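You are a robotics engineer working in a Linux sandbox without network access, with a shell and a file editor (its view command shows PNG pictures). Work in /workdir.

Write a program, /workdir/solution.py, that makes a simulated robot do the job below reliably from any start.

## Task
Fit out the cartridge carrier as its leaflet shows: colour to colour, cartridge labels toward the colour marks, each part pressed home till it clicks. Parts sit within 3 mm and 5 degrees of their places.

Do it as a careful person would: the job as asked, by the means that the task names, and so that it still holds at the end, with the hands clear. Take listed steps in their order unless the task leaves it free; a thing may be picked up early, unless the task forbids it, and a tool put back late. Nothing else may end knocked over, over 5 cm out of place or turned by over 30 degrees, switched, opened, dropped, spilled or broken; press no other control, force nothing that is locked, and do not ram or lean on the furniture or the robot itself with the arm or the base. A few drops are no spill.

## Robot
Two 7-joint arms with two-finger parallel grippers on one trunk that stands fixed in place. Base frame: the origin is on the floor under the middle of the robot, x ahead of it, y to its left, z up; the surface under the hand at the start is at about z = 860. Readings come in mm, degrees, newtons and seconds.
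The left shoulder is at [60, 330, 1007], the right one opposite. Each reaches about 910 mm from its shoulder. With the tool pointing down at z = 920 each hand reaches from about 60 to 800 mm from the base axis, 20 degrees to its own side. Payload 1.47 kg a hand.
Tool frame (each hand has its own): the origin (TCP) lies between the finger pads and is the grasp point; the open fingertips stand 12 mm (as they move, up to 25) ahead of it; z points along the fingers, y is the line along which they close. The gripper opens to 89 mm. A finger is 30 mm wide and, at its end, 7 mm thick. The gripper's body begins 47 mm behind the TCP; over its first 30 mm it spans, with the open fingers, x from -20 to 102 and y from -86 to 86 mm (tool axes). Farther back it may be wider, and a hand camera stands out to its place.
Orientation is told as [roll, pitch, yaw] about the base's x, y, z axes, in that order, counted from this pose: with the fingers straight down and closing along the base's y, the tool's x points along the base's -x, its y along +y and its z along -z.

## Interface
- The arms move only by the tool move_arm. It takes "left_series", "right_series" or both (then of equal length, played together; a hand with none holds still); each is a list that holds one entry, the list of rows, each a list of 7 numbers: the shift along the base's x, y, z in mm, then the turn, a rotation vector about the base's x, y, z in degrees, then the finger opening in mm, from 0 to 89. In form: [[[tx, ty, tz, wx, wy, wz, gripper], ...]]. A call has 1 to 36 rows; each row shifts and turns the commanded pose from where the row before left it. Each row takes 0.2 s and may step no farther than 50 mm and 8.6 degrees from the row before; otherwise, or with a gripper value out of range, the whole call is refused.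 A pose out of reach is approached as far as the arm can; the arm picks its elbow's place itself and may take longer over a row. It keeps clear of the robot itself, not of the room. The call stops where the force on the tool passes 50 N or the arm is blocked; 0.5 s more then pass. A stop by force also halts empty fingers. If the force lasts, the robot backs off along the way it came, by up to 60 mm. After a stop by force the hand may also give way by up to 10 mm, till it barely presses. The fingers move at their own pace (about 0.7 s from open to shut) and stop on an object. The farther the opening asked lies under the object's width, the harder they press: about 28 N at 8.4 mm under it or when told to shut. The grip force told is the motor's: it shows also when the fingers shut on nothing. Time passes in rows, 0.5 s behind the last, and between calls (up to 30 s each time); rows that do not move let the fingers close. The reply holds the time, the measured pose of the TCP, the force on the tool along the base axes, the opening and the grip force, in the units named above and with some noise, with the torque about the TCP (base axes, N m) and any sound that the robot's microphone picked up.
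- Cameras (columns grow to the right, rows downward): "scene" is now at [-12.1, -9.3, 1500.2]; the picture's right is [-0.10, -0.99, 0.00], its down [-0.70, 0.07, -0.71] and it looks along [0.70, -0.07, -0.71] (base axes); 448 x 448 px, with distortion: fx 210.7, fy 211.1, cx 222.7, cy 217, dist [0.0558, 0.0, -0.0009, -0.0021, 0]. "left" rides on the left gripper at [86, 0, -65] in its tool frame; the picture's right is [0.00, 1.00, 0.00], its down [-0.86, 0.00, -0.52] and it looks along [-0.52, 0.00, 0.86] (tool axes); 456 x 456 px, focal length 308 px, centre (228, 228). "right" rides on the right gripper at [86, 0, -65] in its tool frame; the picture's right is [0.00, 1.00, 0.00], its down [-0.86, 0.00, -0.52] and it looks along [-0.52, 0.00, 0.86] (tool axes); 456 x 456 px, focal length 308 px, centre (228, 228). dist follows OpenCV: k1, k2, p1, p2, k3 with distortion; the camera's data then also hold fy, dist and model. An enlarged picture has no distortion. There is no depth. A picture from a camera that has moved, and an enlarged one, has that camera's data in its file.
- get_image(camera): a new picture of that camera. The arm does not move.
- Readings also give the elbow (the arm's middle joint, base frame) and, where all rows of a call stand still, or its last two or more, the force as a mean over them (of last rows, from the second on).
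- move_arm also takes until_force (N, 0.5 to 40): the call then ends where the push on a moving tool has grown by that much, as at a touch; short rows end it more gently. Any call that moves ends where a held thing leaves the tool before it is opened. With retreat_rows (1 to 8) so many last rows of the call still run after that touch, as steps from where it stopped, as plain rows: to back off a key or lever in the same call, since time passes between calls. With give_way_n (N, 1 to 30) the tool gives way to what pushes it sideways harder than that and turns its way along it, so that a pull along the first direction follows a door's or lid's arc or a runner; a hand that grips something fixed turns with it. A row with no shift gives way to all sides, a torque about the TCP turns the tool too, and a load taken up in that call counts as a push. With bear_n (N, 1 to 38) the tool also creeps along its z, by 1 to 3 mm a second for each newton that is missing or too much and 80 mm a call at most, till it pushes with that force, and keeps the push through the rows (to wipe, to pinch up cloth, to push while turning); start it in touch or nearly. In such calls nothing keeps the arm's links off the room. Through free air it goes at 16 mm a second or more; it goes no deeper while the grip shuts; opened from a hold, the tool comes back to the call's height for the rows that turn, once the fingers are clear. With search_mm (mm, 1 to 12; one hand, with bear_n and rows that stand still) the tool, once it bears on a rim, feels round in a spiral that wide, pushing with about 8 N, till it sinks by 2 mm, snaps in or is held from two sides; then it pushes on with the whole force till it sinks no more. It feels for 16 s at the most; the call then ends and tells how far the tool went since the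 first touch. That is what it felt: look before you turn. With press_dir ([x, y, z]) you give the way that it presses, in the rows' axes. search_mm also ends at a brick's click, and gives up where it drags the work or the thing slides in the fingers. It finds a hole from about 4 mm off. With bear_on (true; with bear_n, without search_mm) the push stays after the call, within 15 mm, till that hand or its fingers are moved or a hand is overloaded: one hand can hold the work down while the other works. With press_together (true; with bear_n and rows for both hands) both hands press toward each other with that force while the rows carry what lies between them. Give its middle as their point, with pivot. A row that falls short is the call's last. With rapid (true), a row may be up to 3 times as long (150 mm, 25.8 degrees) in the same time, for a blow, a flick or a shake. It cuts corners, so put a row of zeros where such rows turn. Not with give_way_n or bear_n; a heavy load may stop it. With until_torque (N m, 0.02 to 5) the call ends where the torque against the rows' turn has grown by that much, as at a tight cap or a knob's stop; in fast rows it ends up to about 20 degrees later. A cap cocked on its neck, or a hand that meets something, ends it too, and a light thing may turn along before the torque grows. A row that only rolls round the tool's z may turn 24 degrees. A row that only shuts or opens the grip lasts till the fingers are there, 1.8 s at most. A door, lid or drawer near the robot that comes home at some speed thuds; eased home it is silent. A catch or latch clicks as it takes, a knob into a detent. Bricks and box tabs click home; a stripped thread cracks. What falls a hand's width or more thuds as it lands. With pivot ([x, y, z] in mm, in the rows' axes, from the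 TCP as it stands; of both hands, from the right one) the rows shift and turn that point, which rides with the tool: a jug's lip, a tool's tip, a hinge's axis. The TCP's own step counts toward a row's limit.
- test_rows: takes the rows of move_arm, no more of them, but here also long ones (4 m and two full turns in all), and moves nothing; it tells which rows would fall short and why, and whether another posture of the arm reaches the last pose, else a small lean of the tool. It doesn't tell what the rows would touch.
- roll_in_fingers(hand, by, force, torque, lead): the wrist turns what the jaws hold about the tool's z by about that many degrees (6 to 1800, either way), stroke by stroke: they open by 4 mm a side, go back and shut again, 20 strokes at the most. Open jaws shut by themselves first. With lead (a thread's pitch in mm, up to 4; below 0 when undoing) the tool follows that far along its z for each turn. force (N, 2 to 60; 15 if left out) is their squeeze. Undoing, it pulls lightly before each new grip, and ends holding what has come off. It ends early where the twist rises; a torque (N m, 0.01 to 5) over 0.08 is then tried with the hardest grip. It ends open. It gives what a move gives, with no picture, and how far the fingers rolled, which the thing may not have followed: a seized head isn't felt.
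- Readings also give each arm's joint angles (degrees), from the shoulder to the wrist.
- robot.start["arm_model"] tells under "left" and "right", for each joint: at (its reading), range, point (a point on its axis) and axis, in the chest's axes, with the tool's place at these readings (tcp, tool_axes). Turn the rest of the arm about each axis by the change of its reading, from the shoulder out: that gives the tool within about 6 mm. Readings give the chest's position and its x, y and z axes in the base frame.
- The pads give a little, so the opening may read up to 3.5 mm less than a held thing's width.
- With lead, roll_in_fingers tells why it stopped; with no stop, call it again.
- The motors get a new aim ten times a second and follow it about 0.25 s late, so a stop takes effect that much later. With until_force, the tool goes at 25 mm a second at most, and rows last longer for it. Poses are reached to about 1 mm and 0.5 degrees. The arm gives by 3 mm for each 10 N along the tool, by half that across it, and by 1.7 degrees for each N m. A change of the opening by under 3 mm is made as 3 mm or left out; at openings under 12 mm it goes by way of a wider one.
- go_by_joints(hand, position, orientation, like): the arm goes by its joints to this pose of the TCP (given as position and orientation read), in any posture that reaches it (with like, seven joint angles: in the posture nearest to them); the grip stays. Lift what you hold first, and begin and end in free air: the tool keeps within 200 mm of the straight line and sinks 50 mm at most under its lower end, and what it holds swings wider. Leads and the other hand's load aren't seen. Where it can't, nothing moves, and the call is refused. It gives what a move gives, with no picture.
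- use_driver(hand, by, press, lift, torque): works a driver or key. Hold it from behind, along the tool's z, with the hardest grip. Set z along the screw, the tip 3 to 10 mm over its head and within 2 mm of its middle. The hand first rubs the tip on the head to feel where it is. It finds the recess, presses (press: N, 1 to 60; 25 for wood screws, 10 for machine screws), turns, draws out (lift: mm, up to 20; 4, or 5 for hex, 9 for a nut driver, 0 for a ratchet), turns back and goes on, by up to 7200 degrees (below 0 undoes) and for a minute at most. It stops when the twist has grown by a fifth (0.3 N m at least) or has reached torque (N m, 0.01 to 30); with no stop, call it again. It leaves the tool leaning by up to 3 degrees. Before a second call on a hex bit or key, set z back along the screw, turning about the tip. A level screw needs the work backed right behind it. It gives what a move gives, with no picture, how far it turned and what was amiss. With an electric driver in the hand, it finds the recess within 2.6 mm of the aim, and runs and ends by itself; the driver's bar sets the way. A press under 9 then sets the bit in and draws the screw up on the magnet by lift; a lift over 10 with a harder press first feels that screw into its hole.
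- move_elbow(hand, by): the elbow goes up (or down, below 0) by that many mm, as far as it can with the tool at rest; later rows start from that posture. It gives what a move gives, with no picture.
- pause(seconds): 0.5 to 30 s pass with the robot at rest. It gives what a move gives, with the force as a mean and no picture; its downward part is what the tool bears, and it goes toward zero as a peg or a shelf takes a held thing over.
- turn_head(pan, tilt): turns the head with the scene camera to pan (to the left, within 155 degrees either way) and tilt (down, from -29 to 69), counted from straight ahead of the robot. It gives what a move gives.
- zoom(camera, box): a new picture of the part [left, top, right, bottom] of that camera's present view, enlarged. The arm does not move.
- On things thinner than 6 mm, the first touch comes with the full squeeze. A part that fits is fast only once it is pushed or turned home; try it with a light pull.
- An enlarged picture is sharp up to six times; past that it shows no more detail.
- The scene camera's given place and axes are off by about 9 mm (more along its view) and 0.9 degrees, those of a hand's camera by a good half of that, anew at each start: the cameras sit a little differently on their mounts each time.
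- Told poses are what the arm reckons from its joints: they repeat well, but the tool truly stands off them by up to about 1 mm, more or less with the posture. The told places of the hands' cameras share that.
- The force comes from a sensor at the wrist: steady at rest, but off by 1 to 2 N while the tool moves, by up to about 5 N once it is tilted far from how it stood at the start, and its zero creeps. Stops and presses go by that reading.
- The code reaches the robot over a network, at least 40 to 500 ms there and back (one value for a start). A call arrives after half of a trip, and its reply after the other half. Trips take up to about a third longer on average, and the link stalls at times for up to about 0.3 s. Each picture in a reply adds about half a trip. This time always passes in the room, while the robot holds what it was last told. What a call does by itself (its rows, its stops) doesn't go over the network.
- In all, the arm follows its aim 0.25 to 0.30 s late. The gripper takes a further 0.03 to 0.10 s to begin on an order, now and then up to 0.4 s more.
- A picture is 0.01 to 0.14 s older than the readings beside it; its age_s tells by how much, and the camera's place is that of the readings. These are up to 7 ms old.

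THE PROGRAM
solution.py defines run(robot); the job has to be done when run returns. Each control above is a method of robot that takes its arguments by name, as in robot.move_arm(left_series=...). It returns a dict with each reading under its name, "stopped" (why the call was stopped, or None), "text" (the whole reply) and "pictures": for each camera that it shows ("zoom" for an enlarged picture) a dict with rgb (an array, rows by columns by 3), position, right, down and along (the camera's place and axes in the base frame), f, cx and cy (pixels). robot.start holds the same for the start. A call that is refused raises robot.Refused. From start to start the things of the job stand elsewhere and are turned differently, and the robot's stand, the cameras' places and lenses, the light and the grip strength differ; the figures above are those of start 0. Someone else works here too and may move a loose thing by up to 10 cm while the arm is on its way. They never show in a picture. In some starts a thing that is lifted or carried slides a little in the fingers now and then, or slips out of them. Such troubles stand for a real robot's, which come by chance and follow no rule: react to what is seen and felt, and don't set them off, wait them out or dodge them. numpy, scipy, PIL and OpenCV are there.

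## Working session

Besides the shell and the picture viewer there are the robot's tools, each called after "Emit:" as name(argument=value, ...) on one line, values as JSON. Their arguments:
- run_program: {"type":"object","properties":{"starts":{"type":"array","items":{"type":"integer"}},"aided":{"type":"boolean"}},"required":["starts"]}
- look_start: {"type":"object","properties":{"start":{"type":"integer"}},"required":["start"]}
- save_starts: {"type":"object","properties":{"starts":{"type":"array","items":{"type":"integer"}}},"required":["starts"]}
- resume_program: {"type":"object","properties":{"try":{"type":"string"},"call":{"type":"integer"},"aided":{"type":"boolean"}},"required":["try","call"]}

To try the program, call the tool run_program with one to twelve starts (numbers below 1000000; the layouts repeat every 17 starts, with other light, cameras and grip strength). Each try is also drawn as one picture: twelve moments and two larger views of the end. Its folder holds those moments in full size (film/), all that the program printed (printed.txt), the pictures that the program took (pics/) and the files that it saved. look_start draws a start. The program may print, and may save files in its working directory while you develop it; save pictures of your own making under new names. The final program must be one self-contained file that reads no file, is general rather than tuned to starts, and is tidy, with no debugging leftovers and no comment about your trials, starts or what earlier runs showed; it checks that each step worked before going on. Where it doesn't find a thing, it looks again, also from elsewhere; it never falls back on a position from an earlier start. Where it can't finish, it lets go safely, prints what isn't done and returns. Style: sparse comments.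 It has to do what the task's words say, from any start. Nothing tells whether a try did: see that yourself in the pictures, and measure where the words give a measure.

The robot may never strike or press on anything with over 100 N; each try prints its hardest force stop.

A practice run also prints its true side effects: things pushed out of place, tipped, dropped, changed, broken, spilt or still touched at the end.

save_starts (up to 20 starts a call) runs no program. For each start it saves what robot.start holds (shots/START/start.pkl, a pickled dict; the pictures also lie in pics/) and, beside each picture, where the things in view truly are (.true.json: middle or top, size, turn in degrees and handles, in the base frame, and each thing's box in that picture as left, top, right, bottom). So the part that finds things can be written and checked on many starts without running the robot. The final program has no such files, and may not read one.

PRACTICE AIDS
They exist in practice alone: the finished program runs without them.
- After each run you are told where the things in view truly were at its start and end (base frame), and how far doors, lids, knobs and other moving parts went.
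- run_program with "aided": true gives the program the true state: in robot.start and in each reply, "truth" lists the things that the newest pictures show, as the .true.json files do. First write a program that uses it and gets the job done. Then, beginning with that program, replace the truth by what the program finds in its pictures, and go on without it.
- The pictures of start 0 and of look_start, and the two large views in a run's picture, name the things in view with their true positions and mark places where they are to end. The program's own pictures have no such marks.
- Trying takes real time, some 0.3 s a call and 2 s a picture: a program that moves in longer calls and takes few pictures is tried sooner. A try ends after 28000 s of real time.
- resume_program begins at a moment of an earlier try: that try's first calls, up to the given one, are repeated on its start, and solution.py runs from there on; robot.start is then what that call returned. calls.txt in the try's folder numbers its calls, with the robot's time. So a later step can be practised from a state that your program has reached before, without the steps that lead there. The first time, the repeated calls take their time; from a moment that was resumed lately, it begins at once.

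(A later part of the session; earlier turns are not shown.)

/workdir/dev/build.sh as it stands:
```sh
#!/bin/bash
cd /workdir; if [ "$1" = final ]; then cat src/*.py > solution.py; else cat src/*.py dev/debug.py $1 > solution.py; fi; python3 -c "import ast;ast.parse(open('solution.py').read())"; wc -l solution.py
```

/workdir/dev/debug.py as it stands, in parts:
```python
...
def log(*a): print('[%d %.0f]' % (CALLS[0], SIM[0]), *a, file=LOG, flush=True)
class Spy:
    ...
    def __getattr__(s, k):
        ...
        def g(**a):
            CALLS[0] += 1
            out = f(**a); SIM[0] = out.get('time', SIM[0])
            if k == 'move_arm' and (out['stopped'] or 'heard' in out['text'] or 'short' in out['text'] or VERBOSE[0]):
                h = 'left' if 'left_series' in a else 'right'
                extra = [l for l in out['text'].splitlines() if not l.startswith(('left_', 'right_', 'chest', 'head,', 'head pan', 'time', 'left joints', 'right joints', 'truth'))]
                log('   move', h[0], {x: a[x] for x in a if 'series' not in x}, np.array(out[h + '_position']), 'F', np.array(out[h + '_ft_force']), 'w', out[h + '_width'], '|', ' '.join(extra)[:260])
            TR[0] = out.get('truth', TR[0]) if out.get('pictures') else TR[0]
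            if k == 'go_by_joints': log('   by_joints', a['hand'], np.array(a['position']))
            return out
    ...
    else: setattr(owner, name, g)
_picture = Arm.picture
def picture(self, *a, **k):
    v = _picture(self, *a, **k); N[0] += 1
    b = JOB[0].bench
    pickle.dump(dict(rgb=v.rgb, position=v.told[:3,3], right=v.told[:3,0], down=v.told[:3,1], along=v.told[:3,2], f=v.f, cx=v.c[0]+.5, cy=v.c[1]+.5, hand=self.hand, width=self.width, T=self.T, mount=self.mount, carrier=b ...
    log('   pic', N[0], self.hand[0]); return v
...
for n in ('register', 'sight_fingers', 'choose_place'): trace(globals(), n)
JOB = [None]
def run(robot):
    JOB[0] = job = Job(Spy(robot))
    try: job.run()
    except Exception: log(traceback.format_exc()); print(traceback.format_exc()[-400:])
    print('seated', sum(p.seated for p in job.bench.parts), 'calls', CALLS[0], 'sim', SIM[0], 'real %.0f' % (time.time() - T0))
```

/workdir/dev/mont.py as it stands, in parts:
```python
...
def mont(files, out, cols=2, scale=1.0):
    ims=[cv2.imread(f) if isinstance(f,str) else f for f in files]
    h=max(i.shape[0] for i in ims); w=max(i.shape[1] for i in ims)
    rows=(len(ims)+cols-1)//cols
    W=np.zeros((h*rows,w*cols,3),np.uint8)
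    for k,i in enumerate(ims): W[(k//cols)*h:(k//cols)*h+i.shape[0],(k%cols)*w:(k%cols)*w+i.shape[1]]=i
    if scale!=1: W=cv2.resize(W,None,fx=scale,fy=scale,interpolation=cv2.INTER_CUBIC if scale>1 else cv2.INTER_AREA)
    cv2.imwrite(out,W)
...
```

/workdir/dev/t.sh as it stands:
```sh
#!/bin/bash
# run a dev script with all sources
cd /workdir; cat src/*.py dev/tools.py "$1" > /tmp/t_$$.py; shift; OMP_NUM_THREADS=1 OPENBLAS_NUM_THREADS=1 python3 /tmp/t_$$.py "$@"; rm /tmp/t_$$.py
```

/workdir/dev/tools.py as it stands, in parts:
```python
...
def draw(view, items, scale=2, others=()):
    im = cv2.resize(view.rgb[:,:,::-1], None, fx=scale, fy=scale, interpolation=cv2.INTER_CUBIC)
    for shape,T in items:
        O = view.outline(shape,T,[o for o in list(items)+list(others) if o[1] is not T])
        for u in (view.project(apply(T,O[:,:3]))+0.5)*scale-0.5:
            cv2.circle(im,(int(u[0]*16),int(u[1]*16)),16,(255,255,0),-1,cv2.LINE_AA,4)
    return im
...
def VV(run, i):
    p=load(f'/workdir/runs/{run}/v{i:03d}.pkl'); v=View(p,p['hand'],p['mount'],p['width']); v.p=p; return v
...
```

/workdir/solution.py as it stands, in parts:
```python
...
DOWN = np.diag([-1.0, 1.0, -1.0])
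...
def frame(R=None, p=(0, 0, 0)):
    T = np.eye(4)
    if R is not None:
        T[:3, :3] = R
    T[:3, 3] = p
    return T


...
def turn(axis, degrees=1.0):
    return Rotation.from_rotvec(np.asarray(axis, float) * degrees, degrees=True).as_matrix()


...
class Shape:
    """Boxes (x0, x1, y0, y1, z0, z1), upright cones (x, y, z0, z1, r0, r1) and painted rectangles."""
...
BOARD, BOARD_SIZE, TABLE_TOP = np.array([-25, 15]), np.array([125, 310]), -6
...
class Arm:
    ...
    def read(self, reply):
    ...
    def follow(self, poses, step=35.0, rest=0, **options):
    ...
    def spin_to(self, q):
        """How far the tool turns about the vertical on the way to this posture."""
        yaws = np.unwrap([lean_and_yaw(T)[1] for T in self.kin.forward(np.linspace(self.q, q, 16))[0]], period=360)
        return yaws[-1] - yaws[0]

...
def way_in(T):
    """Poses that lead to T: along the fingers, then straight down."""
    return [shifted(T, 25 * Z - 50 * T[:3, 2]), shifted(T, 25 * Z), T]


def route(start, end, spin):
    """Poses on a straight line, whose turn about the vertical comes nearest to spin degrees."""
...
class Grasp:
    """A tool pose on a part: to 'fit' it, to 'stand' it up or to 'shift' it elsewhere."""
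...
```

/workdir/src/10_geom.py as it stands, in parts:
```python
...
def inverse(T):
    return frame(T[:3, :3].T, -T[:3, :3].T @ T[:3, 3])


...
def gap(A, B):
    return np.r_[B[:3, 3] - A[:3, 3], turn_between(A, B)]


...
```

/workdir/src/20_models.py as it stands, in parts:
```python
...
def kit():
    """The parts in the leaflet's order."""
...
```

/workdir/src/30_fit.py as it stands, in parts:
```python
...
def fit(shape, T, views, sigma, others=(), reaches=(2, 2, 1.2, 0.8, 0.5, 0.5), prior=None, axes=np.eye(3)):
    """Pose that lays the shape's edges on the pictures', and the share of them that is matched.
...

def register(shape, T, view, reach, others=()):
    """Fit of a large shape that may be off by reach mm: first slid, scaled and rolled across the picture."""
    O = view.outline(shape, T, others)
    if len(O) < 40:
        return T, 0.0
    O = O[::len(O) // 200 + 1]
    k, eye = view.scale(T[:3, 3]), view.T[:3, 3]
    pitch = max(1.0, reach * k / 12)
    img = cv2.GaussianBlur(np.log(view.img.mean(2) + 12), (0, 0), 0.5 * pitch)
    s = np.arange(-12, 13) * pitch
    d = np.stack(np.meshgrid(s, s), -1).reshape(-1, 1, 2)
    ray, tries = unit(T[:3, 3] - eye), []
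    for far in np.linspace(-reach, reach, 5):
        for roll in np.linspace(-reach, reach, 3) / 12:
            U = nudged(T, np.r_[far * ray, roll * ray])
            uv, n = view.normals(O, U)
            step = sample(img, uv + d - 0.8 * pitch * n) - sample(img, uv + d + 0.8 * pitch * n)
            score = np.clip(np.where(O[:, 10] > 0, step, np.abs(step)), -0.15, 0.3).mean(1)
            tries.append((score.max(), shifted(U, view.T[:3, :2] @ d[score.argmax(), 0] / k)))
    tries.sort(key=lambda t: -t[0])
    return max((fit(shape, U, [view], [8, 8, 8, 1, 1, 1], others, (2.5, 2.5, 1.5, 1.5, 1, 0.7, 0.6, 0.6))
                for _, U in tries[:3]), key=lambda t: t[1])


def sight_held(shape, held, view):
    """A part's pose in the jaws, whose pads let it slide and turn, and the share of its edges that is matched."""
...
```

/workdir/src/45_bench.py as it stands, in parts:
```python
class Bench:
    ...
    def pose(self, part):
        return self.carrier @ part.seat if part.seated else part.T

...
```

```bash
cd /workdir && cat > dev/lg.sh <<'E'
#!/bin/bash
# lg.sh RUN [from] [to] : compact log
grep -v ' pic [0-9]* [lr]$' /workdir/runs/$1/log.txt | grep -v -e recognise -e ' register ' | awk -v a=${2:-0} -v b=${3:-99999} '{n=substr($1,2)+0} /^\[/{last=n} last>=a && last<=b' | sed -e 's/stopped in row \([0-9]*\) ([a-z]* hand): the force on the tool changed.*/TOUCH/' -e "s/{'until_force': \([0-9]*\)}/uf\1/" -e "s/{'bear_n': \([0-9]*\), 'search_mm.*\]}/search\1/" -e 's/; the commanded pose.*//' -e 's/  */ /g' | cut -c1-${W:-200}
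E
chmod +x dev/lg.sh; dev/lg.sh 012_start4 49 200
```

```text
[49 121] search white bar -> 0.86
[49 121] search amber head -> 0.75
[49 121] search blue cartridge -> 0.94
[49 121] search pink cartridge -> 0.72
[49 121] search yellow cartridge -> 0.60
[49 121] search orange sensor -> 0.83
[49 121] search black cartridge -> 0.78
[49 121] search grey cartridge -> 0.98
[49 121] search blue connector -> 0.85
[49 121] search pink connector -> 0.84
[49 121] search yellow connector -> 0.93
[49 121] search black connector -> 0.71
[49 121] search grey connector -> 0.52
[49 121] locate amber head
[55 153] by_joints right [ 462.9 -249.2 1013.5]
[57 154] inspect amber head True pic 20 T[ 452.6 -231.5 866.4] z[-0.0, 0.0, 1.0] true-est [-0.6 0.5 -0.4] tilt 0/0
[57 154] plan amber head -> <fit amber head right w44 o58 at [ 452.6 -231.5 898.9] lean 0 yaw -100>
[57 154] pick <fit amber head right w44 o58 at [ 452.6 -231.5 898.9] lean 0 yaw -100>
[65 170] insert <fit amber head right w44 o58 at [ 452.6 -231.5 898.9] lean 0 yaw -100>
[66 170] held pic 22 0.83 [ 0.9 -0.1 0.9] [-0.1 1. 0.2] true-est [-0.1 0.3 -0.3] tilt 0/1
[67 175] move r {} [567.6 -49.3 948.2] F [ 0.3 -0.3 -0.1] w 43.9 | 
[68 175] held pic 23 0.69 [-0.5 -0. 0.4] [ 0. -0.2 -0. ] true-est [0.2 0.2 0.5] tilt 1/0
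[69 175] fit carrier 0.36 [-0.33, 0.14, 0.84, -0.01, 0.04, -0.01]
[70 176] move r {} [566.5 -50.5 948.5] F [-0.2 -0.5 -0.4] w 43.9 | 
[71 178] move r uf6 [567.4 -49.7 915.4] F [ 0.1 -0.3 -0.7] w 43.9 | 
[72 180] move r uf3 [566.5 -50.1 906.3] F [-0.4 0.4 0. ] w 43.9 | TOUCH
[73 183] move r search22 [565.6 -49.7 902.9] F [-0.5 0.4 0.3] w 43.9 | the right tool went since the first touch: [-0.7, 0.4, -3.5] heard: snap stopped in row 3 (right hand): it sank and bears again, 
[73 183] PRESS amber head True off goal [-1.4 0.4 -0.7 0. -0.8 0.3]
[74 184] move r {} [565.6 -49.7 902.8] F [ 0.2 -0.3 -0.2] w 47.9 | 
[75 186] move r {} [565.7 -49.8 947.9] F [ 0.1 -0.1 -0.3] w 47.9 | 
[75 186] locate orange sensor
[80 194] inspect orange sensor True pic 26 T[ 491. -131.6 874.4] z[0.96, -0.3, 0.0] true-est [-0.4 0.1 -0.4] tilt 90/90
[80 194] plan orange sensor -> <shift orange sensor right w20 o34.0 at [ 502.4 -135.1 893. ] lean 0 yaw 163>
[80 194] pick <shift orange sensor right w20 o34.0 at [ 502.4 -135.1 893. ] lean 0 yaw 163>
[88 213] put_down <shift orange sensor right w20 o34.0 at [ 502.4 -135.1 893. ] lean 0 yaw 163>
[89 213] held pic 28 0.50 [-1.5 0. 0.5] [-0.1 0.6 0.2] true-est [ 0.5 -0.2 0.7] tilt 90/89
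[89 213] choose_place -> (T[318.2 -19.3 887.3] z[-0.01, -0.01, -1.0], [ 0.7 -0.2 0.2 2.3 0. 1.1 0.1])
[93 223] move r uf3 [318.2 -19. 886.2] F [-0.2 -0.4 0.4] w 20.1 | TOUCH
[95 226] locate orange sensor
[100 234] inspect orange sensor True pic 30 T[309.5 -28.3 868.4] z[0.74, 0.67, 0.0] true-est [-0.4 0.3 -0.4] tilt 90/90
[100 234] plan orange sensor -> <stand orange sensor right w20 o34.0 at [328.9 -10.8 891. ] lean 25 yaw -138>
[100 234] pick <stand orange sensor right w20 o34.0 at [328.9 -10.8 891. ] lean 25 yaw -138>
[108 249] put_down <stand orange sensor right w20 o34.0 at [328.9 -10.8 891. ] lean 25 yaw -138>
[109 249] held pic 32 0.69 [0.5 0. 0.3] [-0. -1.3 0. ] true-est [ 0.1 1. -0.5] tilt 90/91
[109 249] choose_place -> (T[305.4 -0.1 885.9] z[0.46, -0.79, -0.41], [ 1.4 0.6 -0.1 1.6 -0.6 1.9 2.5])
[110 257] move r {} [286.3 37.2 951.4] F [0.5 0.7 0.6] w 20.1 | right hand out of reach, approached as far as the arm can: row 24 (row 24: the arm would meet the other arm; short by 4.0 mm and 6.0 deg
[112 259] by_joints right [ 282.5 39.4 1020.9]
[113 260] move r {} [282.5 39.7 996.8] F [0.6 0.4 0.6] w 20.1 | right hand out of reach, approached as far as the arm can: row 2 (row 2: the arm would meet the other arm; short by 21.0 mm and 0.0 degr
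[113 260] TROUBLE in travel the arm falls short
[113 260] recover
[113 260] put_down <shift orange sensor right w20 o34.0 at [328.9 -10.8 891. ] lean 25 yaw -138>
[114 260] held pic 33 0.80 [ 0.4 -0. -2.6] [-0. 23.6 0. ] true-est [ 0.7 -1.3 -1.8] tilt 1/23
[114 260] choose_place -> (T[323. -2.1 883.3] z[-0.23, -0.69, -0.69], [ 0.9 0.7 0.1 1.2 -0.2 2. -0.2])
[117 271] move r uf4 [323.2 -1.6 888.7] F [-1.2 -1.8 1.5] w 20.1 | TOUCH
[119 274] locate orange sensor
[124 283] inspect orange sensor True pic 35 T[313. -34.9 868.4] z[0.32, 0.95, 0.0] true-est [-0.7 0.5 -0.4] tilt 90/90
[124 283] plan orange sensor -> <stand orange sensor right w20 o34.0 at [321.2 -10.1 891. ] lean 25 yaw -108>
[124 283] pick <stand orange sensor right w20 o34.0 at [321.2 -10.1 891. ] lean 25 yaw -108>
[132 299] put_down <stand orange sensor right w20 o34.0 at [321.2 -10.1 891. ] lean 25 yaw -108>
[133 299] held pic 37 0.73 [ 1.3 0. -0.2] [-0.3 1.2 0.3] true-est [-0.3 0.2 -0.7] tilt 90/89
[133 299] choose_place -> (T[305.5 44.6 886. ] z[0.45, -0.78, -0.45], [ 1.5 0.7 -0.1 1.4 -0.6 1.9 2.5])
[134 309] move r {} [285.5 81.1 949.7] F [0.7 0.4 0.6] w 20.1 | right hand out of reach, approached as far as the arm can: row 26 (row 26: the arm would meet the other arm; short by 2.0 mm and 3.0 deg
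[136 312] by_joints right [ 283.1 83.4 1021.1]
[137 314] move r {} [282.6 83.7 961. ] F [0.7 0.2 0.5] w 20.1 | right hand out of reach, approached as far as the arm can: row 3 (row 3: the arm would meet the robot's body; short by 28.0 mm and 0.0 d
[137 314] TROUBLE in travel the arm falls short
[137 314] recover
[137 314] put_down <shift orange sensor right w20 o34.0 at [321.2 -10.1 891. ] lean 25 yaw -108>
[138 314] held pic 38 0.83 [-0.6 0. -2. ] [-0.1 20.8 0.1] true-est [ 0.5 -1.3 -1.4] tilt 1/21
[138 314] choose_place -> (T[323.3 -1.7 883.5] z[-0.23, -0.69, -0.69], [ 0.9 0.7 0.1 1.2 -0.2 2.1 -0.2])
[142 326] move r uf3 [323.5 -1.3 888.8] F [-1.3 -2.1 1.7] w 20.1 | TOUCH
[144 329] locate orange sensor
[148 338] by_joints right [ 334.3 -10.1 1007.5]
[152 344] inspect orange sensor True pic 40 T[313.3 -33.5 868.4] z[0.32, 0.95, 0.0] true-est [-0.1 0.1 -0.4] tilt 90/90
[152 344] plan orange sensor -> <stand orange sensor right w20 o34.0 at [321.6 -8.7 891. ] lean 25 yaw -109>
[152 344] pick <stand orange sensor right w20 o34.0 at [321.6 -8.7 891. ] lean 25 yaw -109>
[160 358] put_down <stand orange sensor right w20 o34.0 at [321.6 -8.7 891. ] lean 25 yaw -109>
[161 358] held pic 42 0.78 [ 1.1 0. -0.3] [-0.1 1.1 0.1] true-est [-0.6 0.2 -0.9] tilt 90/89
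[161 358] choose_place -> (T[305.9 43.9 886.4] z[0.45, -0.78, -0.44], [ 1.5 0.7 -0.1 1.4 -0.6 1.9 2.5])
[162 368] move r {} [287.2 77.2 953.3] F [0.3 0. 0.8] w 0.0 | heard: thud stopped in row 24 (right hand): the held thing left the tool
[162 368] TROUBLE in travel it slipped out of the fingers
[162 368] recover
[163 369] locate orange sensor
[166 379] by_joints right [ 330. -420. 1120.4]
[170 387] by_joints left [ 336.3 -10.4 1069.4]
[174 392] search orange sensor -> 0.25
[174 392] survey
[196 438] search white bar -> 0.75
[196 438] search blue cartridge -> 0.94
[196 438] search pink cartridge -> 0.71
[196 438] search yellow cartridge -> 0.59
[196 438] search orange sensor -> 0.25
[196 438] search black cartridge -> 0.81
[196 438] search grey cartridge -> 0.98
[196 438] search blue connector -> 0.84
[196 438] search pink connector -> 0.78
[196 438] search yellow connector -> 0.91
[196 438] search black connector -> 0.71
[196 438] search grey connector -> 0.52
[196 438] TROUBLE in locate it is not to be found
[196 438] recover
[197 455] locate orange sensor
[197 455] survey
```

```bash
cd /workdir && for r in 012_start6 012_start10; do echo == $r; dev/lg.sh $r 49 | grep -e TROUBLE -e PRESS -e 'pick <' -e thud -e 'out of reach' -e Trace -e Error | sed 's/at \[/[/' | cut -c1-170; done
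```

```text
== 012_start6
[54 151] pick <fit amber head right w44 o58 [ 594.6 -205.1 898.4] lean 0 yaw -127>
[70 180] PRESS amber head True off goal [-2.1 0.4 -0.9 0.1 -0.9 -0.4]
[77 193] pick <shift orange sensor right w20 o34.0 [ 443.5 -335.1 899.5] lean 0 yaw 177>
[97 231] pick <stand orange sensor right w20 o34.0 [325.7 -52.4 890.5] lean 25 yaw -124>
[107 254] move r {} [289.2 31.8 954.7] F [-0.2 -0.1 -2.7] w 20.0 | right hand out of reach, approached as far as the arm can: row 23 (row 23: the arm would meet the other
[121 280] pick <stand orange sensor right w20 o34.0 [295.1 -58.6 890.5] lean 25 yaw -154>
[131 303] move r {} [286.9 30.7 953.5] F [-0.2 -0.1 -3. ] w 20.0 | right hand out of reach, approached as far as the arm can: row 21 (row 21: the arm would meet the other
[145 329] pick <stand orange sensor right w20 o34.0 [296.2 -60. 890.5] lean 25 yaw -154>
[155 351] move r {} [285.9 70.5 954.4] F [-0.1 -0.1 -2.9] w 20.0 | right hand out of reach, approached as far as the arm can: row 21 (row 21: the arm would meet the other
[168 376] pick <stand orange sensor right w20 o34.0 [293.1 -49.2 890.5] lean 25 yaw -125>
[187 414] pick <fit orange sensor right w16 o30 [325.5 -24.5 896.5] lean 0 yaw -120>
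[203 444] PRESS orange sensor True off goal [-0.9 1.3 -0.8 -0.4 0.2 0. ]
[213 464] pick <shift black cartridge left w44 o58.0 [513.2 218.1 895.4] lean 0 yaw -153>
[233 502] pick <stand black cartridge right w50 o64.0 [330.5 -13.8 888.3] lean 25 yaw -153>
[257 555] pick <fit black cartridge right w50 o64 [290.3 24.8 908.6] lean 0 yaw 180>
[273 583] PRESS black cartridge True off goal [-0.1 1.3 -1.4 0.8 0.1 0.3]
[280 600] pick <stand grey cartridge right w50 o64.0 [525.7 142.4 894.3] lean 25 yaw -52>
[301 648] pick <fit grey cartridge right w50 o64 [287.5 24.5 908.6] lean 0 yaw -180>
[317 674] PRESS grey cartridge True off goal [-0.3 0.6 -0.8 0.7 0.1 0.2]
[324 690] pick <stand blue cartridge left w50 o64.0 [489.6 169.4 894.3] lean 25 yaw -156>
[344 737] pick <fit blue cartridge right w50 o64 [289.2 -63.6 908.6] lean 0 yaw -180>
[361 771] PRESS blue cartridge True off goal [-0.6 1. -0.8 0.9 -0.3 0.5]
[368 787] pick <shift pink cartridge left w50 o64.0 [622.3 226.4 897.1] lean 0 yaw -177>
[388 825] pick <stand pink cartridge left w50 o64.0 [325.1 -31.9 888.3] lean 25 yaw 123>
[408 870] pick <fit pink cartridge right w50 o64 [289.6 -64.2 908.6] lean 0 yaw -180>
[419 892] TROUBLE in travel it slipped out of the fingers
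[429 909] pick <fit pink cartridge right w50 o64 [304.3 -82.4 908.6] lean 0 yaw 175>
[445 937] PRESS pink cartridge True off goal [-0.4 1.1 -1.2 0.9 0. 0.4]
[455 954] pick <stand yellow cartridge right w50 o64.0 [529.8 78.2 893.8] lean 19 yaw -76>
[465 975] TROUBLE in travel it slipped out of the fingers
[481 1014] pick <stand yellow cartridge right w50 o64.0 [ 388.2 -102.2 888.3] lean 25 yaw -154>
[501 1058] pick <fit yellow cartridge right w50 o64 [289.8 24.9 908.6] lean 0 yaw 180>
[517 1086] PRESS yellow cartridge True off goal [-0.3 0.6 -0.8 0.5 0.2 0.1]
[524 1099] pick <stand black connector left w13 o27 [ 491.2 -181.5 893. ] lean 6 yaw 11>
[545 1150] pick <fit black connector right w13 o27 [ 289.3 -329.7 887.9] lean 0 yaw 176>
[561 1178] PRESS black connector True off goal [-0.4 -0.8 1.5 0.5 -0.2 0.2]
[571 1196] pick <stand grey connector right w13 o27 [482.1 86. 893.8] lean 10 yaw -96>
[593 1246] pick <fit grey connector right w13 o27 [316. -12. 887.9] lean 0 yaw -123>
[609 1277] PRESS grey connector True off goal [-0.7 -0.3 1.9 0.7 -0.5 -0.1]
[620 1299] pick <stand pink connector right w13 o27 [ 470.4 -205.7 893. ] lean 6 yaw -103>
[644 1354] pick <shift white bar left w14 o28.0 [468.4 -50. 892.4] lean 0 yaw 90>
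[665 1402] TROUBLE in advance there is no way to take it
[670 1412] TROUBLE in advance there is no way to take it
[675 1423] TROUBLE in advance there is no way to take it
[680 1433] TROUBLE in advance there is no way to take it
[685 1443] TROUBLE in advance there is no way to take it
[690 1454] TROUBLE in advance there is no way to take it
[695 1464] TROUBLE in advance there is no way to take it
[700 1474] TROUBLE in advance there is no way to take it
== 012_start10
[53 154] pick <shift amber head left w28 o42.0 [688.3 93.4 899.2] lean 0 yaw 93>
[60 173] TROUBLE in pick the grip missed
[66 185] pick <shift amber head left w44 o58.0 [684.4 93.5 889.2] lean 30 yaw -178>
[68 190] TROUBLE in pick it is not where it was
[73 201] pick <shift amber head left w28 o42.0 [688. 93.9 899.2] lean 0 yaw 93>
[80 219] TROUBLE in pick the grip missed
[92 245] pick <shift amber head left w44 o58.0 [734.2 31.4 889.2] lean 30 yaw 5>
[102 268] move l {} [382. -54.2 989.8] F [ 0.7 0.2 -0.4] w 43.9 | left hand out of reach, approached as far as the arm can: row 23 (row 23: the arm is stretched; short by
[103 269] move l {} [381.5 -54.1 992.2] F [ 0.8 0.2 -0.3] w 43.9 | left hand out of reach, approached as far as the arm can: row 1 (row 1: the arm is stretched; short by 
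[115 289] pick <fit amber head right w44 o58 [280.4 -18.6 892.4] lean 0 yaw -52>
[132 330] PRESS amber head True off goal [-2.2 -1.2 -1.1 0.4 -1.7 0.1]
[139 341] pick <shift orange sensor right w24 o38.0 [502.3 -64.3 902.4] lean 15 yaw -164>
[159 382] pick <stand orange sensor right w20 o34.0 [321.3 -4.7 890.4] lean 25 yaw -104>
[181 424] pick <fit orange sensor right w16 o30 [324.1 -24.1 896.4] lean 0 yaw -119>
[197 459] PRESS orange sensor True off goal [-1.8 -0.6 -1. 1.3 -1.2 0.2]
[204 474] pick <shift black cartridge left w44 o58.0 [565.2 152.2 895.4] lean 0 yaw 152>
[224 514] pick <stand black cartridge right w50 o64.0 [327.3 -13. 888.2] lean 25 yaw -149>
[248 568] pick <fit black cartridge right w50 o64 [289.6 25.5 908.5] lean 0 yaw -180>
[264 595] PRESS black cartridge True off goal [-0.7 0.9 -1.2 0.8 -0.2 -0. ]
[271 609] pick <stand grey cartridge left w50 o64.0 [ 467.2 -180.3 894.2] lean 25 yaw 38>
[294 670] pick <fit grey cartridge right w50 o64 [ 288.5 -110.4 908.5] lean 0 yaw -180>
[310 702] PRESS grey cartridge True off goal [-0.1 -0.3 -1.3 1.2 0. 0.5]
[321 723] pick <shift blue cartridge left w50 o64.0 [469.7 165.3 890. ] lean 0 yaw 168>
[341 762] pick <stand blue cartridge left w50 o64.0 [325.8 -27.7 888.2] lean 25 yaw 139>
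[361 807] pick <fit blue cartridge right w50 o64 [286.8 -62.8 908.5] lean 0 yaw -179>
[381 845] PRESS blue cartridge True off goal [-0.5 0.2 -0.8 1.3 -0. 0. ]
[388 862] pick <shift pink cartridge left w50 o64.0 [635.5 168.7 890. ] lean 0 yaw -177>
[408 900] pick <stand pink cartridge left w50 o64.0 [324. -30.5 888.2] lean 25 yaw 123>
[428 945] pick <fit pink cartridge right w50 o64 [287.1 -63.6 908.5] lean 0 yaw -180>
[445 979] PRESS pink cartridge True off goal [-0.7 -0. -1. 1. -0.1 -0.2]
[452 992] pick <shift yellow cartridge right w50 o64.0 [551.3 65.9 897. ] lean 0 yaw -82>
[472 1030] pick <stand yellow cartridge left w50 o64.0 [306.8 -26.5 888.2] lean 25 yaw 39>
[493 1080] pick <fit yellow cartridge right w50 o64 [287.6 -62.9 908.5] lean 0 yaw -179>
[510 1115] PRESS yellow cartridge True off goal [-0.5 0.9 -0.4 -0.1 -0.1 0.1]
[523 1137] pick <stand black connector left w13 o27 [ 460.7 -105.6 893.7] lean 10 yaw 119>
[544 1189] pick <fit black connector right w13 o27 [314.1 -20.5 887.9] lean 0 yaw -125>
[561 1225] PRESS black connector True off goal [-0.5 -0. 1.1 0.5 -0.4 -0.1]
[568 1238] pick <shift grey connector right w13 o27 [ 503.6 -314.4 891.5] lean 0 yaw -177>
[588 1274] pick <stand grey connector left w13 o27 [310.9 -68.8 887.7] lean 10 yaw 34>
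[610 1329] pick <fit grey connector right w13 o27 [315.3 -22.3 887.9] lean 0 yaw -122>
[613 1339] TROUBLE in pick it is not where it was
[626 1364] pick <fit grey connector right w13 o27 [316. -23.1 887.9] lean 0 yaw -118>
[642 1396] PRESS grey connector True off goal [-0.2 -0.5 1.5 0.3 -0.5 -0.1]
[649 1408] pick <shift blue connector right w13 o27 [ 518.1 -273.6 891.5] lean 0 yaw -167>
[669 1446] pick <stand blue connector left w13 o27 [312.8 -67.6 886.9] lean 6 yaw 43>
[691 1498] pick <fit blue connector right w13 o27 [313.3 -22.1 887.9] lean 0 yaw -124>
[708 1534] PRESS blue connector True off goal [-0.5 0.2 0.5 0.4 -0.7 0. ]
[715 1548] TROUBLE in advance there is no way to take it
[720 1559] TROUBLE in advance there is no way to take it
[725 1570] TROUBLE in advance there is no way to take it
[730 1581] TROUBLE in advance there is no way to take it
[735 1592] TROUBLE in advance there is no way to take it
[740 1603] TROUBLE in advance there is no way to take it
[745 1614] TROUBLE in advance there is no way to take it
[750 1625] TROUBLE in advance there is no way to take it
[755 1636] TROUBLE in advance there is no way to take it
[760 1646] TROUBLE in advance there is no way to take it
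```

View /workdir/runs/012_start4/film.png

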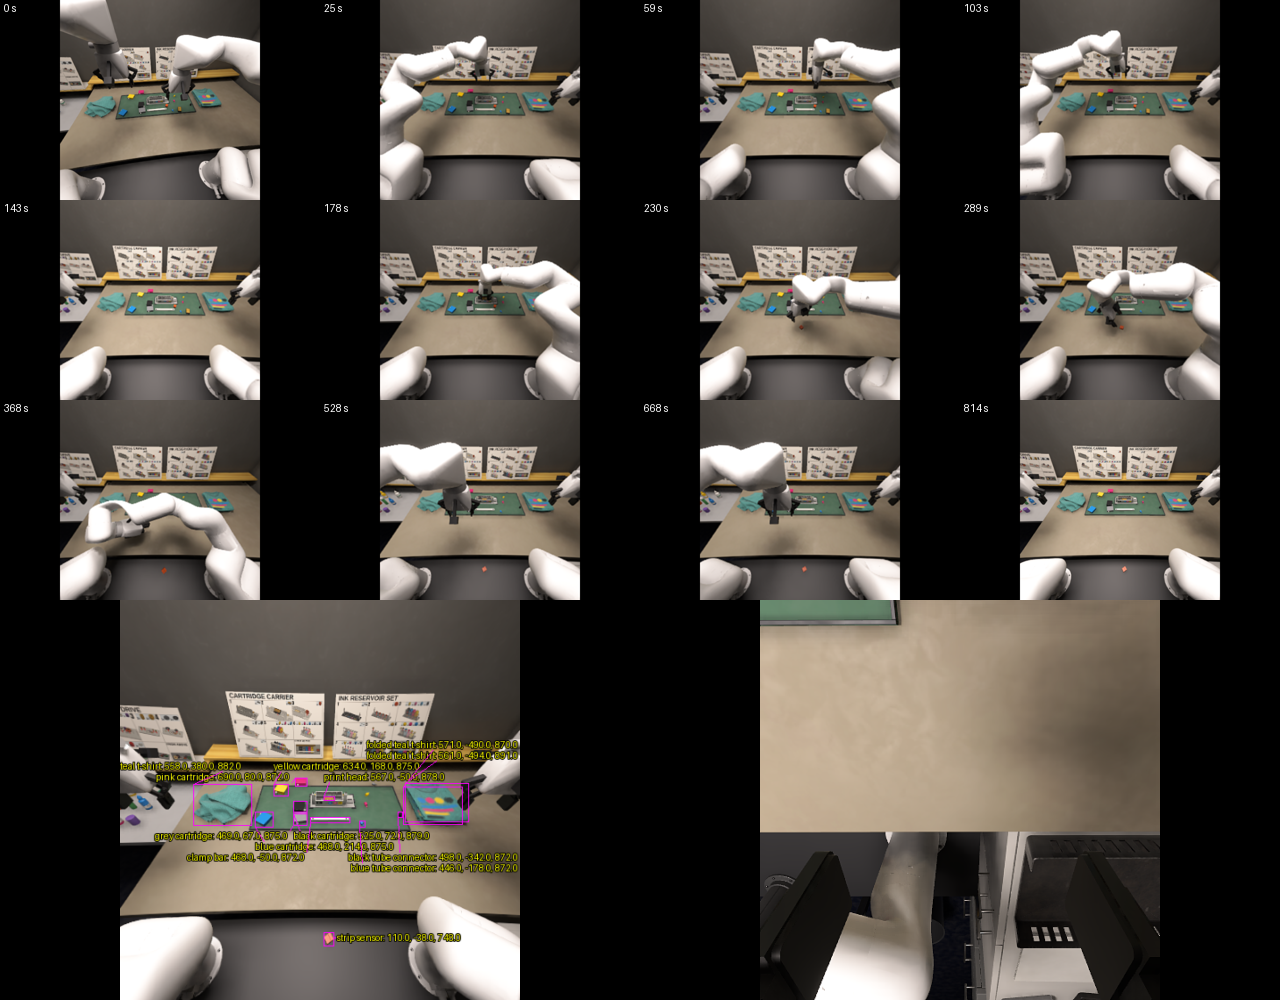

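```bash
cd /workdir && dev/lg.sh 012_start6 408 429; dev/lg.sh 012_start6 455 481; sed -n '412,420p;460,466p' runs/012_start6/calls.txt | tr '\n' ';'; echo; sed -n '156,163p' runs/012_start4/calls.txt | tr '\n' ';'; echo; for r in 012_start6 012_start10; do dev/lg.sh $r | grep 'held pic' | awk '{s=$0; gsub(/[\[\]]/," ",s); n=split(s,a," "); if (a[6]<0.45 || (a[7]^2+a[9]^2)>4 || a[11]^2>9) print}' ; done
```

```text
[408 870] inspect pink cartridge True pic 97 T[282.6 -64.2 859.9] z[0.0, 0.0, 1.0] true-est [-0.6 -0.8 0.1] tilt 0/0
[408 870] plan pink cartridge -> <fit pink cartridge right w50 o64 at [289.6 -64.2 908.6] lean 0 yaw -180>
[408 870] pick <fit pink cartridge right w50 o64 at [289.6 -64.2 908.6] lean 0 yaw -180>
[417 890] insert <fit pink cartridge right w50 o64 at [289.6 -64.2 908.6] lean 0 yaw -180>
[418 890] held pic 99 0.66 [-1.1 -0.1 1.2] [ 0.1 -0.6 0.1] true-est [0.5 0.1 1.2] tilt 0/1
[419 892] move r {} [349.2 -68.9 986.2] F [-0.7 0.9 0. ] w 0.0 | stopped in row 4 (right hand): the held thing left the tool
[419 892] TROUBLE in travel it slipped out of the fingers
[419 892] recover
[420 894] locate pink cartridge
[425 901] search pink cartridge -> 0.92
[429 909] inspect pink cartridge True pic 103 T[297.4 -81.8 859.9] z[0.0, -0.0, 1.0] true-est [-0.4 0.8 0.1] tilt 0/0
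[429 909] plan pink cartridge -> <fit pink cartridge right w50 o64 at [304.3 -82.4 908.6] lean 0 yaw 175>
[429 909] pick <fit pink cartridge right w50 o64 at [304.3 -82.4 908.6] lean 0 yaw 175>
[455 954] inspect yellow cartridge True pic 109 T[537.9 45.7 874.9] z[-0.24, 0.97, -0.0] true-est [-0.6 0. 0.1] tilt 90/90
[455 954] plan yellow cartridge -> <stand yellow cartridge right w50 o64.0 at [529.8 78.2 893.8] lean 19 yaw -76>
[455 954] pick <stand yellow cartridge right w50 o64.0 at [529.8 78.2 893.8] lean 19 yaw -76>
[463 968] put_down <stand yellow cartridge right w50 o64.0 at [529.8 78.2 893.8] lean 19 yaw -76>
[464 968] held pic 111 0.65 [0.1 0. 0.4] [-0.1 0.5 0.2] true-est [-0.8 1.2 0.4] tilt 90/90
[464 968] choose_place -> (T[300.6 25.3 895.8] z[-0.91, 0.0, -0.41], [ 0.2 0.8 0.5 1.3 0.4 2. -2.4])
[465 975] move r {} [346.3 27. 957.6] F [1.2 3.5 1.1] w 2.8 | stopped in row 22 (right hand): the held thing left the tool
[465 975] TROUBLE in travel it slipped out of the fingers
[465 975] recover
[467 977] locate yellow cartridge
[472 994] search yellow cartridge -> 1.06
[479 1013] by_joints right [ 394. -117.4 1013. ]
[481 1014] inspect yellow cartridge True pic 115 T[ 356.3 -117.9 868.9] z[0.9, 0.44, 0.0] true-est [-0.6 0.5 0.1] tilt 90/90
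[481 1014] plan yellow cartridge -> <stand yellow cartridge right w50 o64.0 at [ 388.2 -102.2 888.3] lean 25 yaw -154>
[481 1014] pick <stand yellow cartridge right w50 o64.0 at [ 388.2 -102.2 888.3] lean 25 yaw -154>
412 886.9 s move_arm;413 888.7 s move_arm;414 890.0 s move_arm;415 890.1 s zoom;416 892.3 s move_arm;417 893.6 s move_arm;418 895.5 s move_arm;419 897.1 s move_arm;420 897.3 s get_image;460 967.8 s move_arm;461 967.9 s zoom;462 974.8 s move_arm;463 976.1 s move_arm;464 977.4 s move_arm;465 985.5 s move_arm;466 989.6 s move_arm;
156 352.4 s move_arm;157 353.9 s move_arm;158 355.8 s move_arm;159 357.0 s move_arm;160 358.2 s move_arm;161 358.3 s zoom;162 367.6 s move_arm;163 368.9 s move_arm;
[86 209] held pic 28 0.51 [-1.8 -0. 1.7] [ 0.1 0.4 -0.1] true-est [1.1 0.1 0.9] tilt 90/90
[158 353] held pic 43 0.85 [-3.7 -0. 0.8] [-0.1 18.3 -0. ] true-est [0.7 0.5 3.7] tilt 13/14
[177 391] held pic 47 0.82 [ 6.4 0. -2.1] [-0.3 21. 0.2] true-est [-4.3 -4.4 0.5] tilt 90/69
[196 428] held pic 51 0.74 [-1.6 -0.2 1.8] [-0.1 0.5 0.2] true-est [0.6 2. 1.7] tilt 0/0
[222 480] held pic 57 0.64 [-2. 0.1 0.1] [-0.2 1.3 0.4] true-est [-0.7 -0.3 1.3] tilt 90/90
[268 573] held pic 66 0.57 [-0.1 -0. 2.6] [-0.1 1.3 0.1] true-est [-0.1 -1.4 1.7] tilt 2/1
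[310 661] held pic 75 0.57 [-2.8 0.3 2.6] [0.2 1.7 0.2] true-est [1.9 0.9 2.7] tilt 0/2
[312 665] held pic 76 0.51 [ 2.1 -0.2 -1.6] [-0.3 -2.5 -0.1] true-est [-0.8 -0.3 1. ] tilt 2/2
[333 706] held pic 81 0.67 [-1.9 0.1 1.8] [ 0.4 -0.2 0.2] true-est [ 1. -0.7 1.8] tilt 90/90
[510 1072] held pic 121 0.62 [-1.3 -0.2 1.7] [ 0.1 -0.6 -0.3] true-est [1. 0.3 0.5] tilt 0/0
[534 1122] held pic 127 0.39 [ 1.9 0.3 -1.6] [ 0. -0.9 0.6] true-est [ 0.1 -0.7 0. ] tilt 96/94
[101 260] held pic 34 0.71 [1.8 0. 5.4] [ 0.1 24.6 -0.2] true-est [-1.6 -1.5 6.9] tilt 0/25
[105 269] held pic 35 0.69 [-0.9 -0. -0.1] [-0. -3.2 0. ] true-est [ 2.5 -4.2 5.7] tilt 15/13
[168 396] held pic 49 0.77 [ 7.8 0.4 -3.5] [ 0.3 24.2 -0. ] true-est [-3. -8.3 -0.5] tilt 90/66
[190 439] held pic 53 0.77 [-1.9 0.2 2. ] [-0. -0.7 -0. ] true-est [-0. 0.7 1.6] tilt 0/1
[303 687] held pic 78 0.54 [-1.5 -0.2 2.1] [ 0. -0.3 -0. ] true-est [ 0.5 -0.5 1.5] tilt 0/0
[374 831] held pic 92 0.64 [-1.4 0.1 1.7] [-0. -0.6 0.1] true-est [ 0.7 -0.2 1.7] tilt 0/0
[554 1210] held pic 130 0.44 [-0.6 0.2 -0.1] [ 0.4 -1.2 -0. ] true-est [-0.8 -0.2 -0.3] tilt 1/1
[577 1253] held pic 136 0.65 [-2.3 0.4 0.3] [ 0. -3. -1.1] true-est [-0.7 -0.5 -0. ] tilt 90/90
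[598 1297] held pic 140 0.53 [ 0.7 0. -2.3] [-0. 0.3 -0.1] true-est [ 1.4 -0.6 0.3] tilt 95/94
[637 1387] held pic 152 0.43 [ 0.4 -0. -0.4] [ 0.1 -0.6 0. ] true-est [-0.2 -0.1 -0.8] tilt 1/1
[679 1466] held pic 161 0.42 [ 1.6 0.2 -3.7] [0. 1.6 0.5] true-est [ 1.3 -0. -1.1] tilt 94/93
[703 1524] held pic 166 0.40 [-0.5 0. 0.5] [-0.1 0.9 -0. ] true-est [-0.1 -0.9 -0.4] tilt 1/0
```

```bash
cd /workdir && cat > /tmp/a.py <<'E'
ims=[]
for i in (32,33,38):
    v=VV('012_start4',i); name,held,aim=v.p['load']; part=next(p for p in kit() if p.name==name)
    m,H=sight_held(part.shape,held,v)
    T,sh=fit(part.shape,v.tool@held,[v],[1.5,.3,1.5,.3,3,.3],(),(1.2,1.2,.8,.8,.5,.4),axes=v.tool)
    print(m,sh,gap(held,inverse(v.tool)@T))
    ims+= [draw(v,[(part.shape,T)],scale=1.2),draw(v,[(part.shape,v.tool@H)],scale=1.2)]
mont(ims[::2]+ims[1::2],'m.png',3)
E
dev/t.sh /tmp/a.py
```

```text
0.6922507482353314 0.5953264181031814 [ 1.52 -0.   -2.32 -0.04 -3.18  0.04]
0.8042603473197785 0.5479366050015876 [ 0.92  0.    0.26 -0.04  2.65  0.04]
0.830596829037594 0.615327605869691 [ 0.24  0.   -0.17 -0.06  0.13  0.09]
```

View /workdir/m.png

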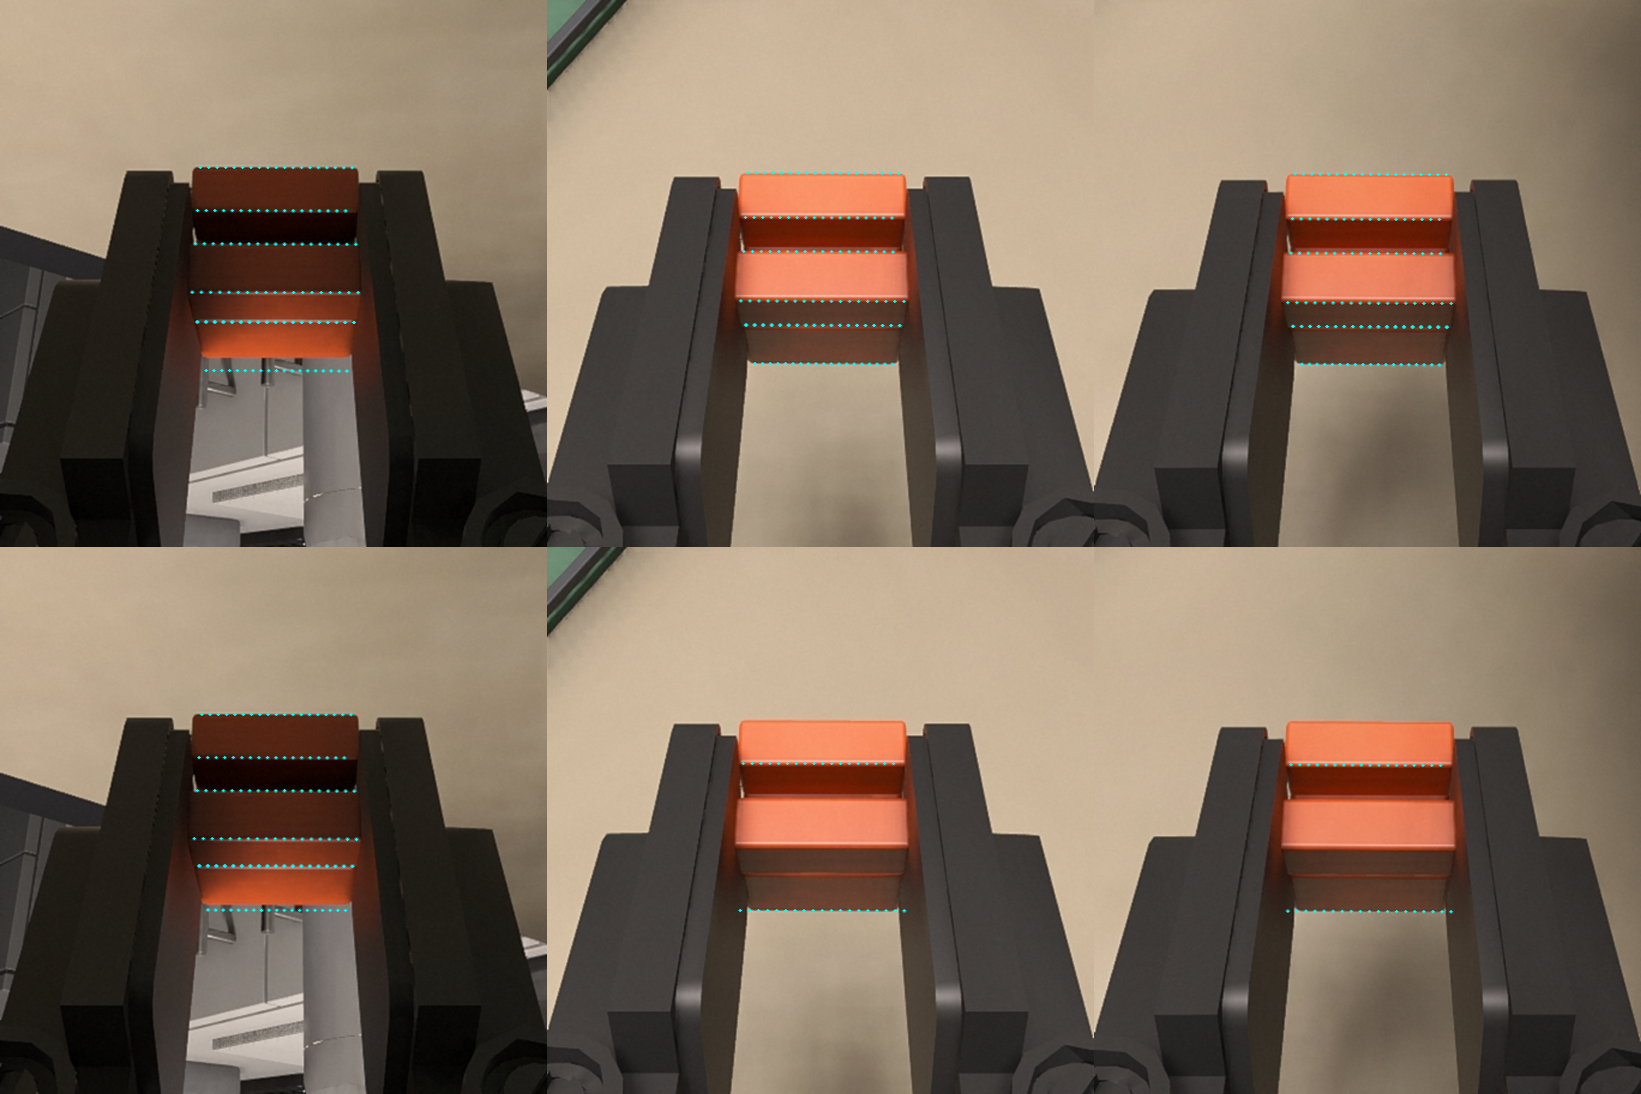

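```bash
cd /workdir && python3 - <<'E'
s=open('dev/debug.py').read()
s=s.replace("""            CALLS[0] += 1
            out = f(**a); SIM[0]""","""            try: out = f(**a)
            except s.Refused as e: log('   REFUSED', k, str(e)[:200]); raise
            CALLS[0] += 1; SIM[0]""")
s=s.replace("carrier=b.carrier, truth=TR[0],","carrier=b.carrier, truth=TR[0], call=CALLS[0], state=snapshot(),")
s=s.replace("_picture = Arm.picture","""def snapshot():
    j = JOB[0]; b = j.bench
    return dict(mounts={a.hand: a.mount for a in j.arms}, asked={a.hand: a.asked for a in j.arms}, working=j.working and j.working.hand,
                carrier=b.carrier, parts={p.name: (p.T, p.seated) for p in b.parts}, cloths=[np.stack([c.lo, c.hi], 2).reshape(-1, 6) for c in b.cloths],
                load={a.hand: a.load and dict(aim=a.load.aim, part=a.load.part.name, T=a.load.T, width=a.load.width, held=a.load.held) for a in j.arms})
def restore(j, s):
    b = j.bench; b.carrier = s['carrier']; b.table = b.carrier[2, 3] + TABLE_TOP
    b.cloths = [Shape(c, step=4) for c in s['cloths']]
    for p in b.parts: p.T, p.seated = s['parts'][p.name]
    for a in j.arms:
        a.mount, a.asked, l = s['mounts'][a.hand], s['asked'][a.hand], s['load'][a.hand]
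        if a.hand == s['working']: j.working = a
        if l:
            a.load = Grasp(l['aim'], next(p for p in b.parts if p.name == l['part']), np.eye(4), l['T'], l['width']); a.load.held, a.load.arm = l['held'], a
_picture = Arm.picture""")
s=s.replace("    try: job.run()\n","    try: MAIN(job)\n").replace("JOB = [None]","JOB = [None]\ndef MAIN(job): job.run()")
open('dev/debug.py','w').write(s)
E
cat > dev/resume.sh <<'E'
#!/bin/bash
# resume.sh RUN PIC BODYFILE : build a solution.py that restores the state at that picture and runs BODY (def go(job)); prints the call number
cd /workdir; python3 - "$@" <<'P'
import sys,pickle,base64
run,pic,body=sys.argv[1:4]
p=pickle.load(open(f'runs/{run}/v{int(pic):03d}.pkl','rb'))
s=p.get('state') or dict(mounts={'left':p['mount'],'right':p['mount']},asked={h:(0 if p['load'] and h==p['hand'] else 89) for h in ('left','right')},working=p['hand'],carrier=p['carrier'],parts=p['parts'],cloths=[],load={'left':None,'right':None})
open('/tmp/extra.py','w').write(f"import base64\nSTATE=pickle.loads(base64.b64decode({base64.b64encode(pickle.dumps(s))!r}))\n"+open(body).read()+f"\ndef MAIN(job):\n    restore(job, STATE); CALLS[0]={p.get('call',0)}; go(job)\n")
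print('resume at call',p.get('call'))
P
dev/build.sh /tmp/extra.py >/dev/null
cat src/*.py dev/debug.py /tmp/extra.py > solution.py
E
chmod +x dev/resume.sh
cat > /tmp/body.py <<'E'
def go(job):
    arm = job.right
    T = frame(turn(Z,180) @ turn(Y,-(90-24)) @ turn(Z,0) @ DOWN, [300.6,25.3,895.8])
    if T[2,0] < 0: T = frame(turn(Z,180) @ turn(Y, 66) @ DOWN, [300.6,25.3,895.8])
    if T[0,2] > 0: T = frame(turn(Z,180) @ T[:3,:3], T[:3,3])
    print(T[:3,:3])
    q = np.array([0.2,0.8,0.5,1.3,0.4,2.,-2.4]); W = way_in(T)[0]
    path = route(arm.T, W, arm.spin_to(q)); print(len(path))
    path = [frame(U[:3,:3], [*U[:2,3], max(U[2,3], 960)]) for U in path]
    for i in range(0, len(path), 3):
        r = arm.follow(path[i:i+3], step=30)
        print(i, r['time'], arm.T[:3,3], np.degrees(arm.q).round(), arm.width, r['stopped'])
        if arm.width < 30: break
    for k in range(2):
        im = job.robot.zoom(camera='scene', box=[120,170,340,390]); print([t['centre'] for t in im['truth'] if 'yellow cart' in t['name']] if isinstance(im['truth'], list) else im['truth'])
        job.robot.pause(seconds=1)
E
dev/resume.sh 012_start6 111 /tmp/body.py
```

```text
resume at call None
```

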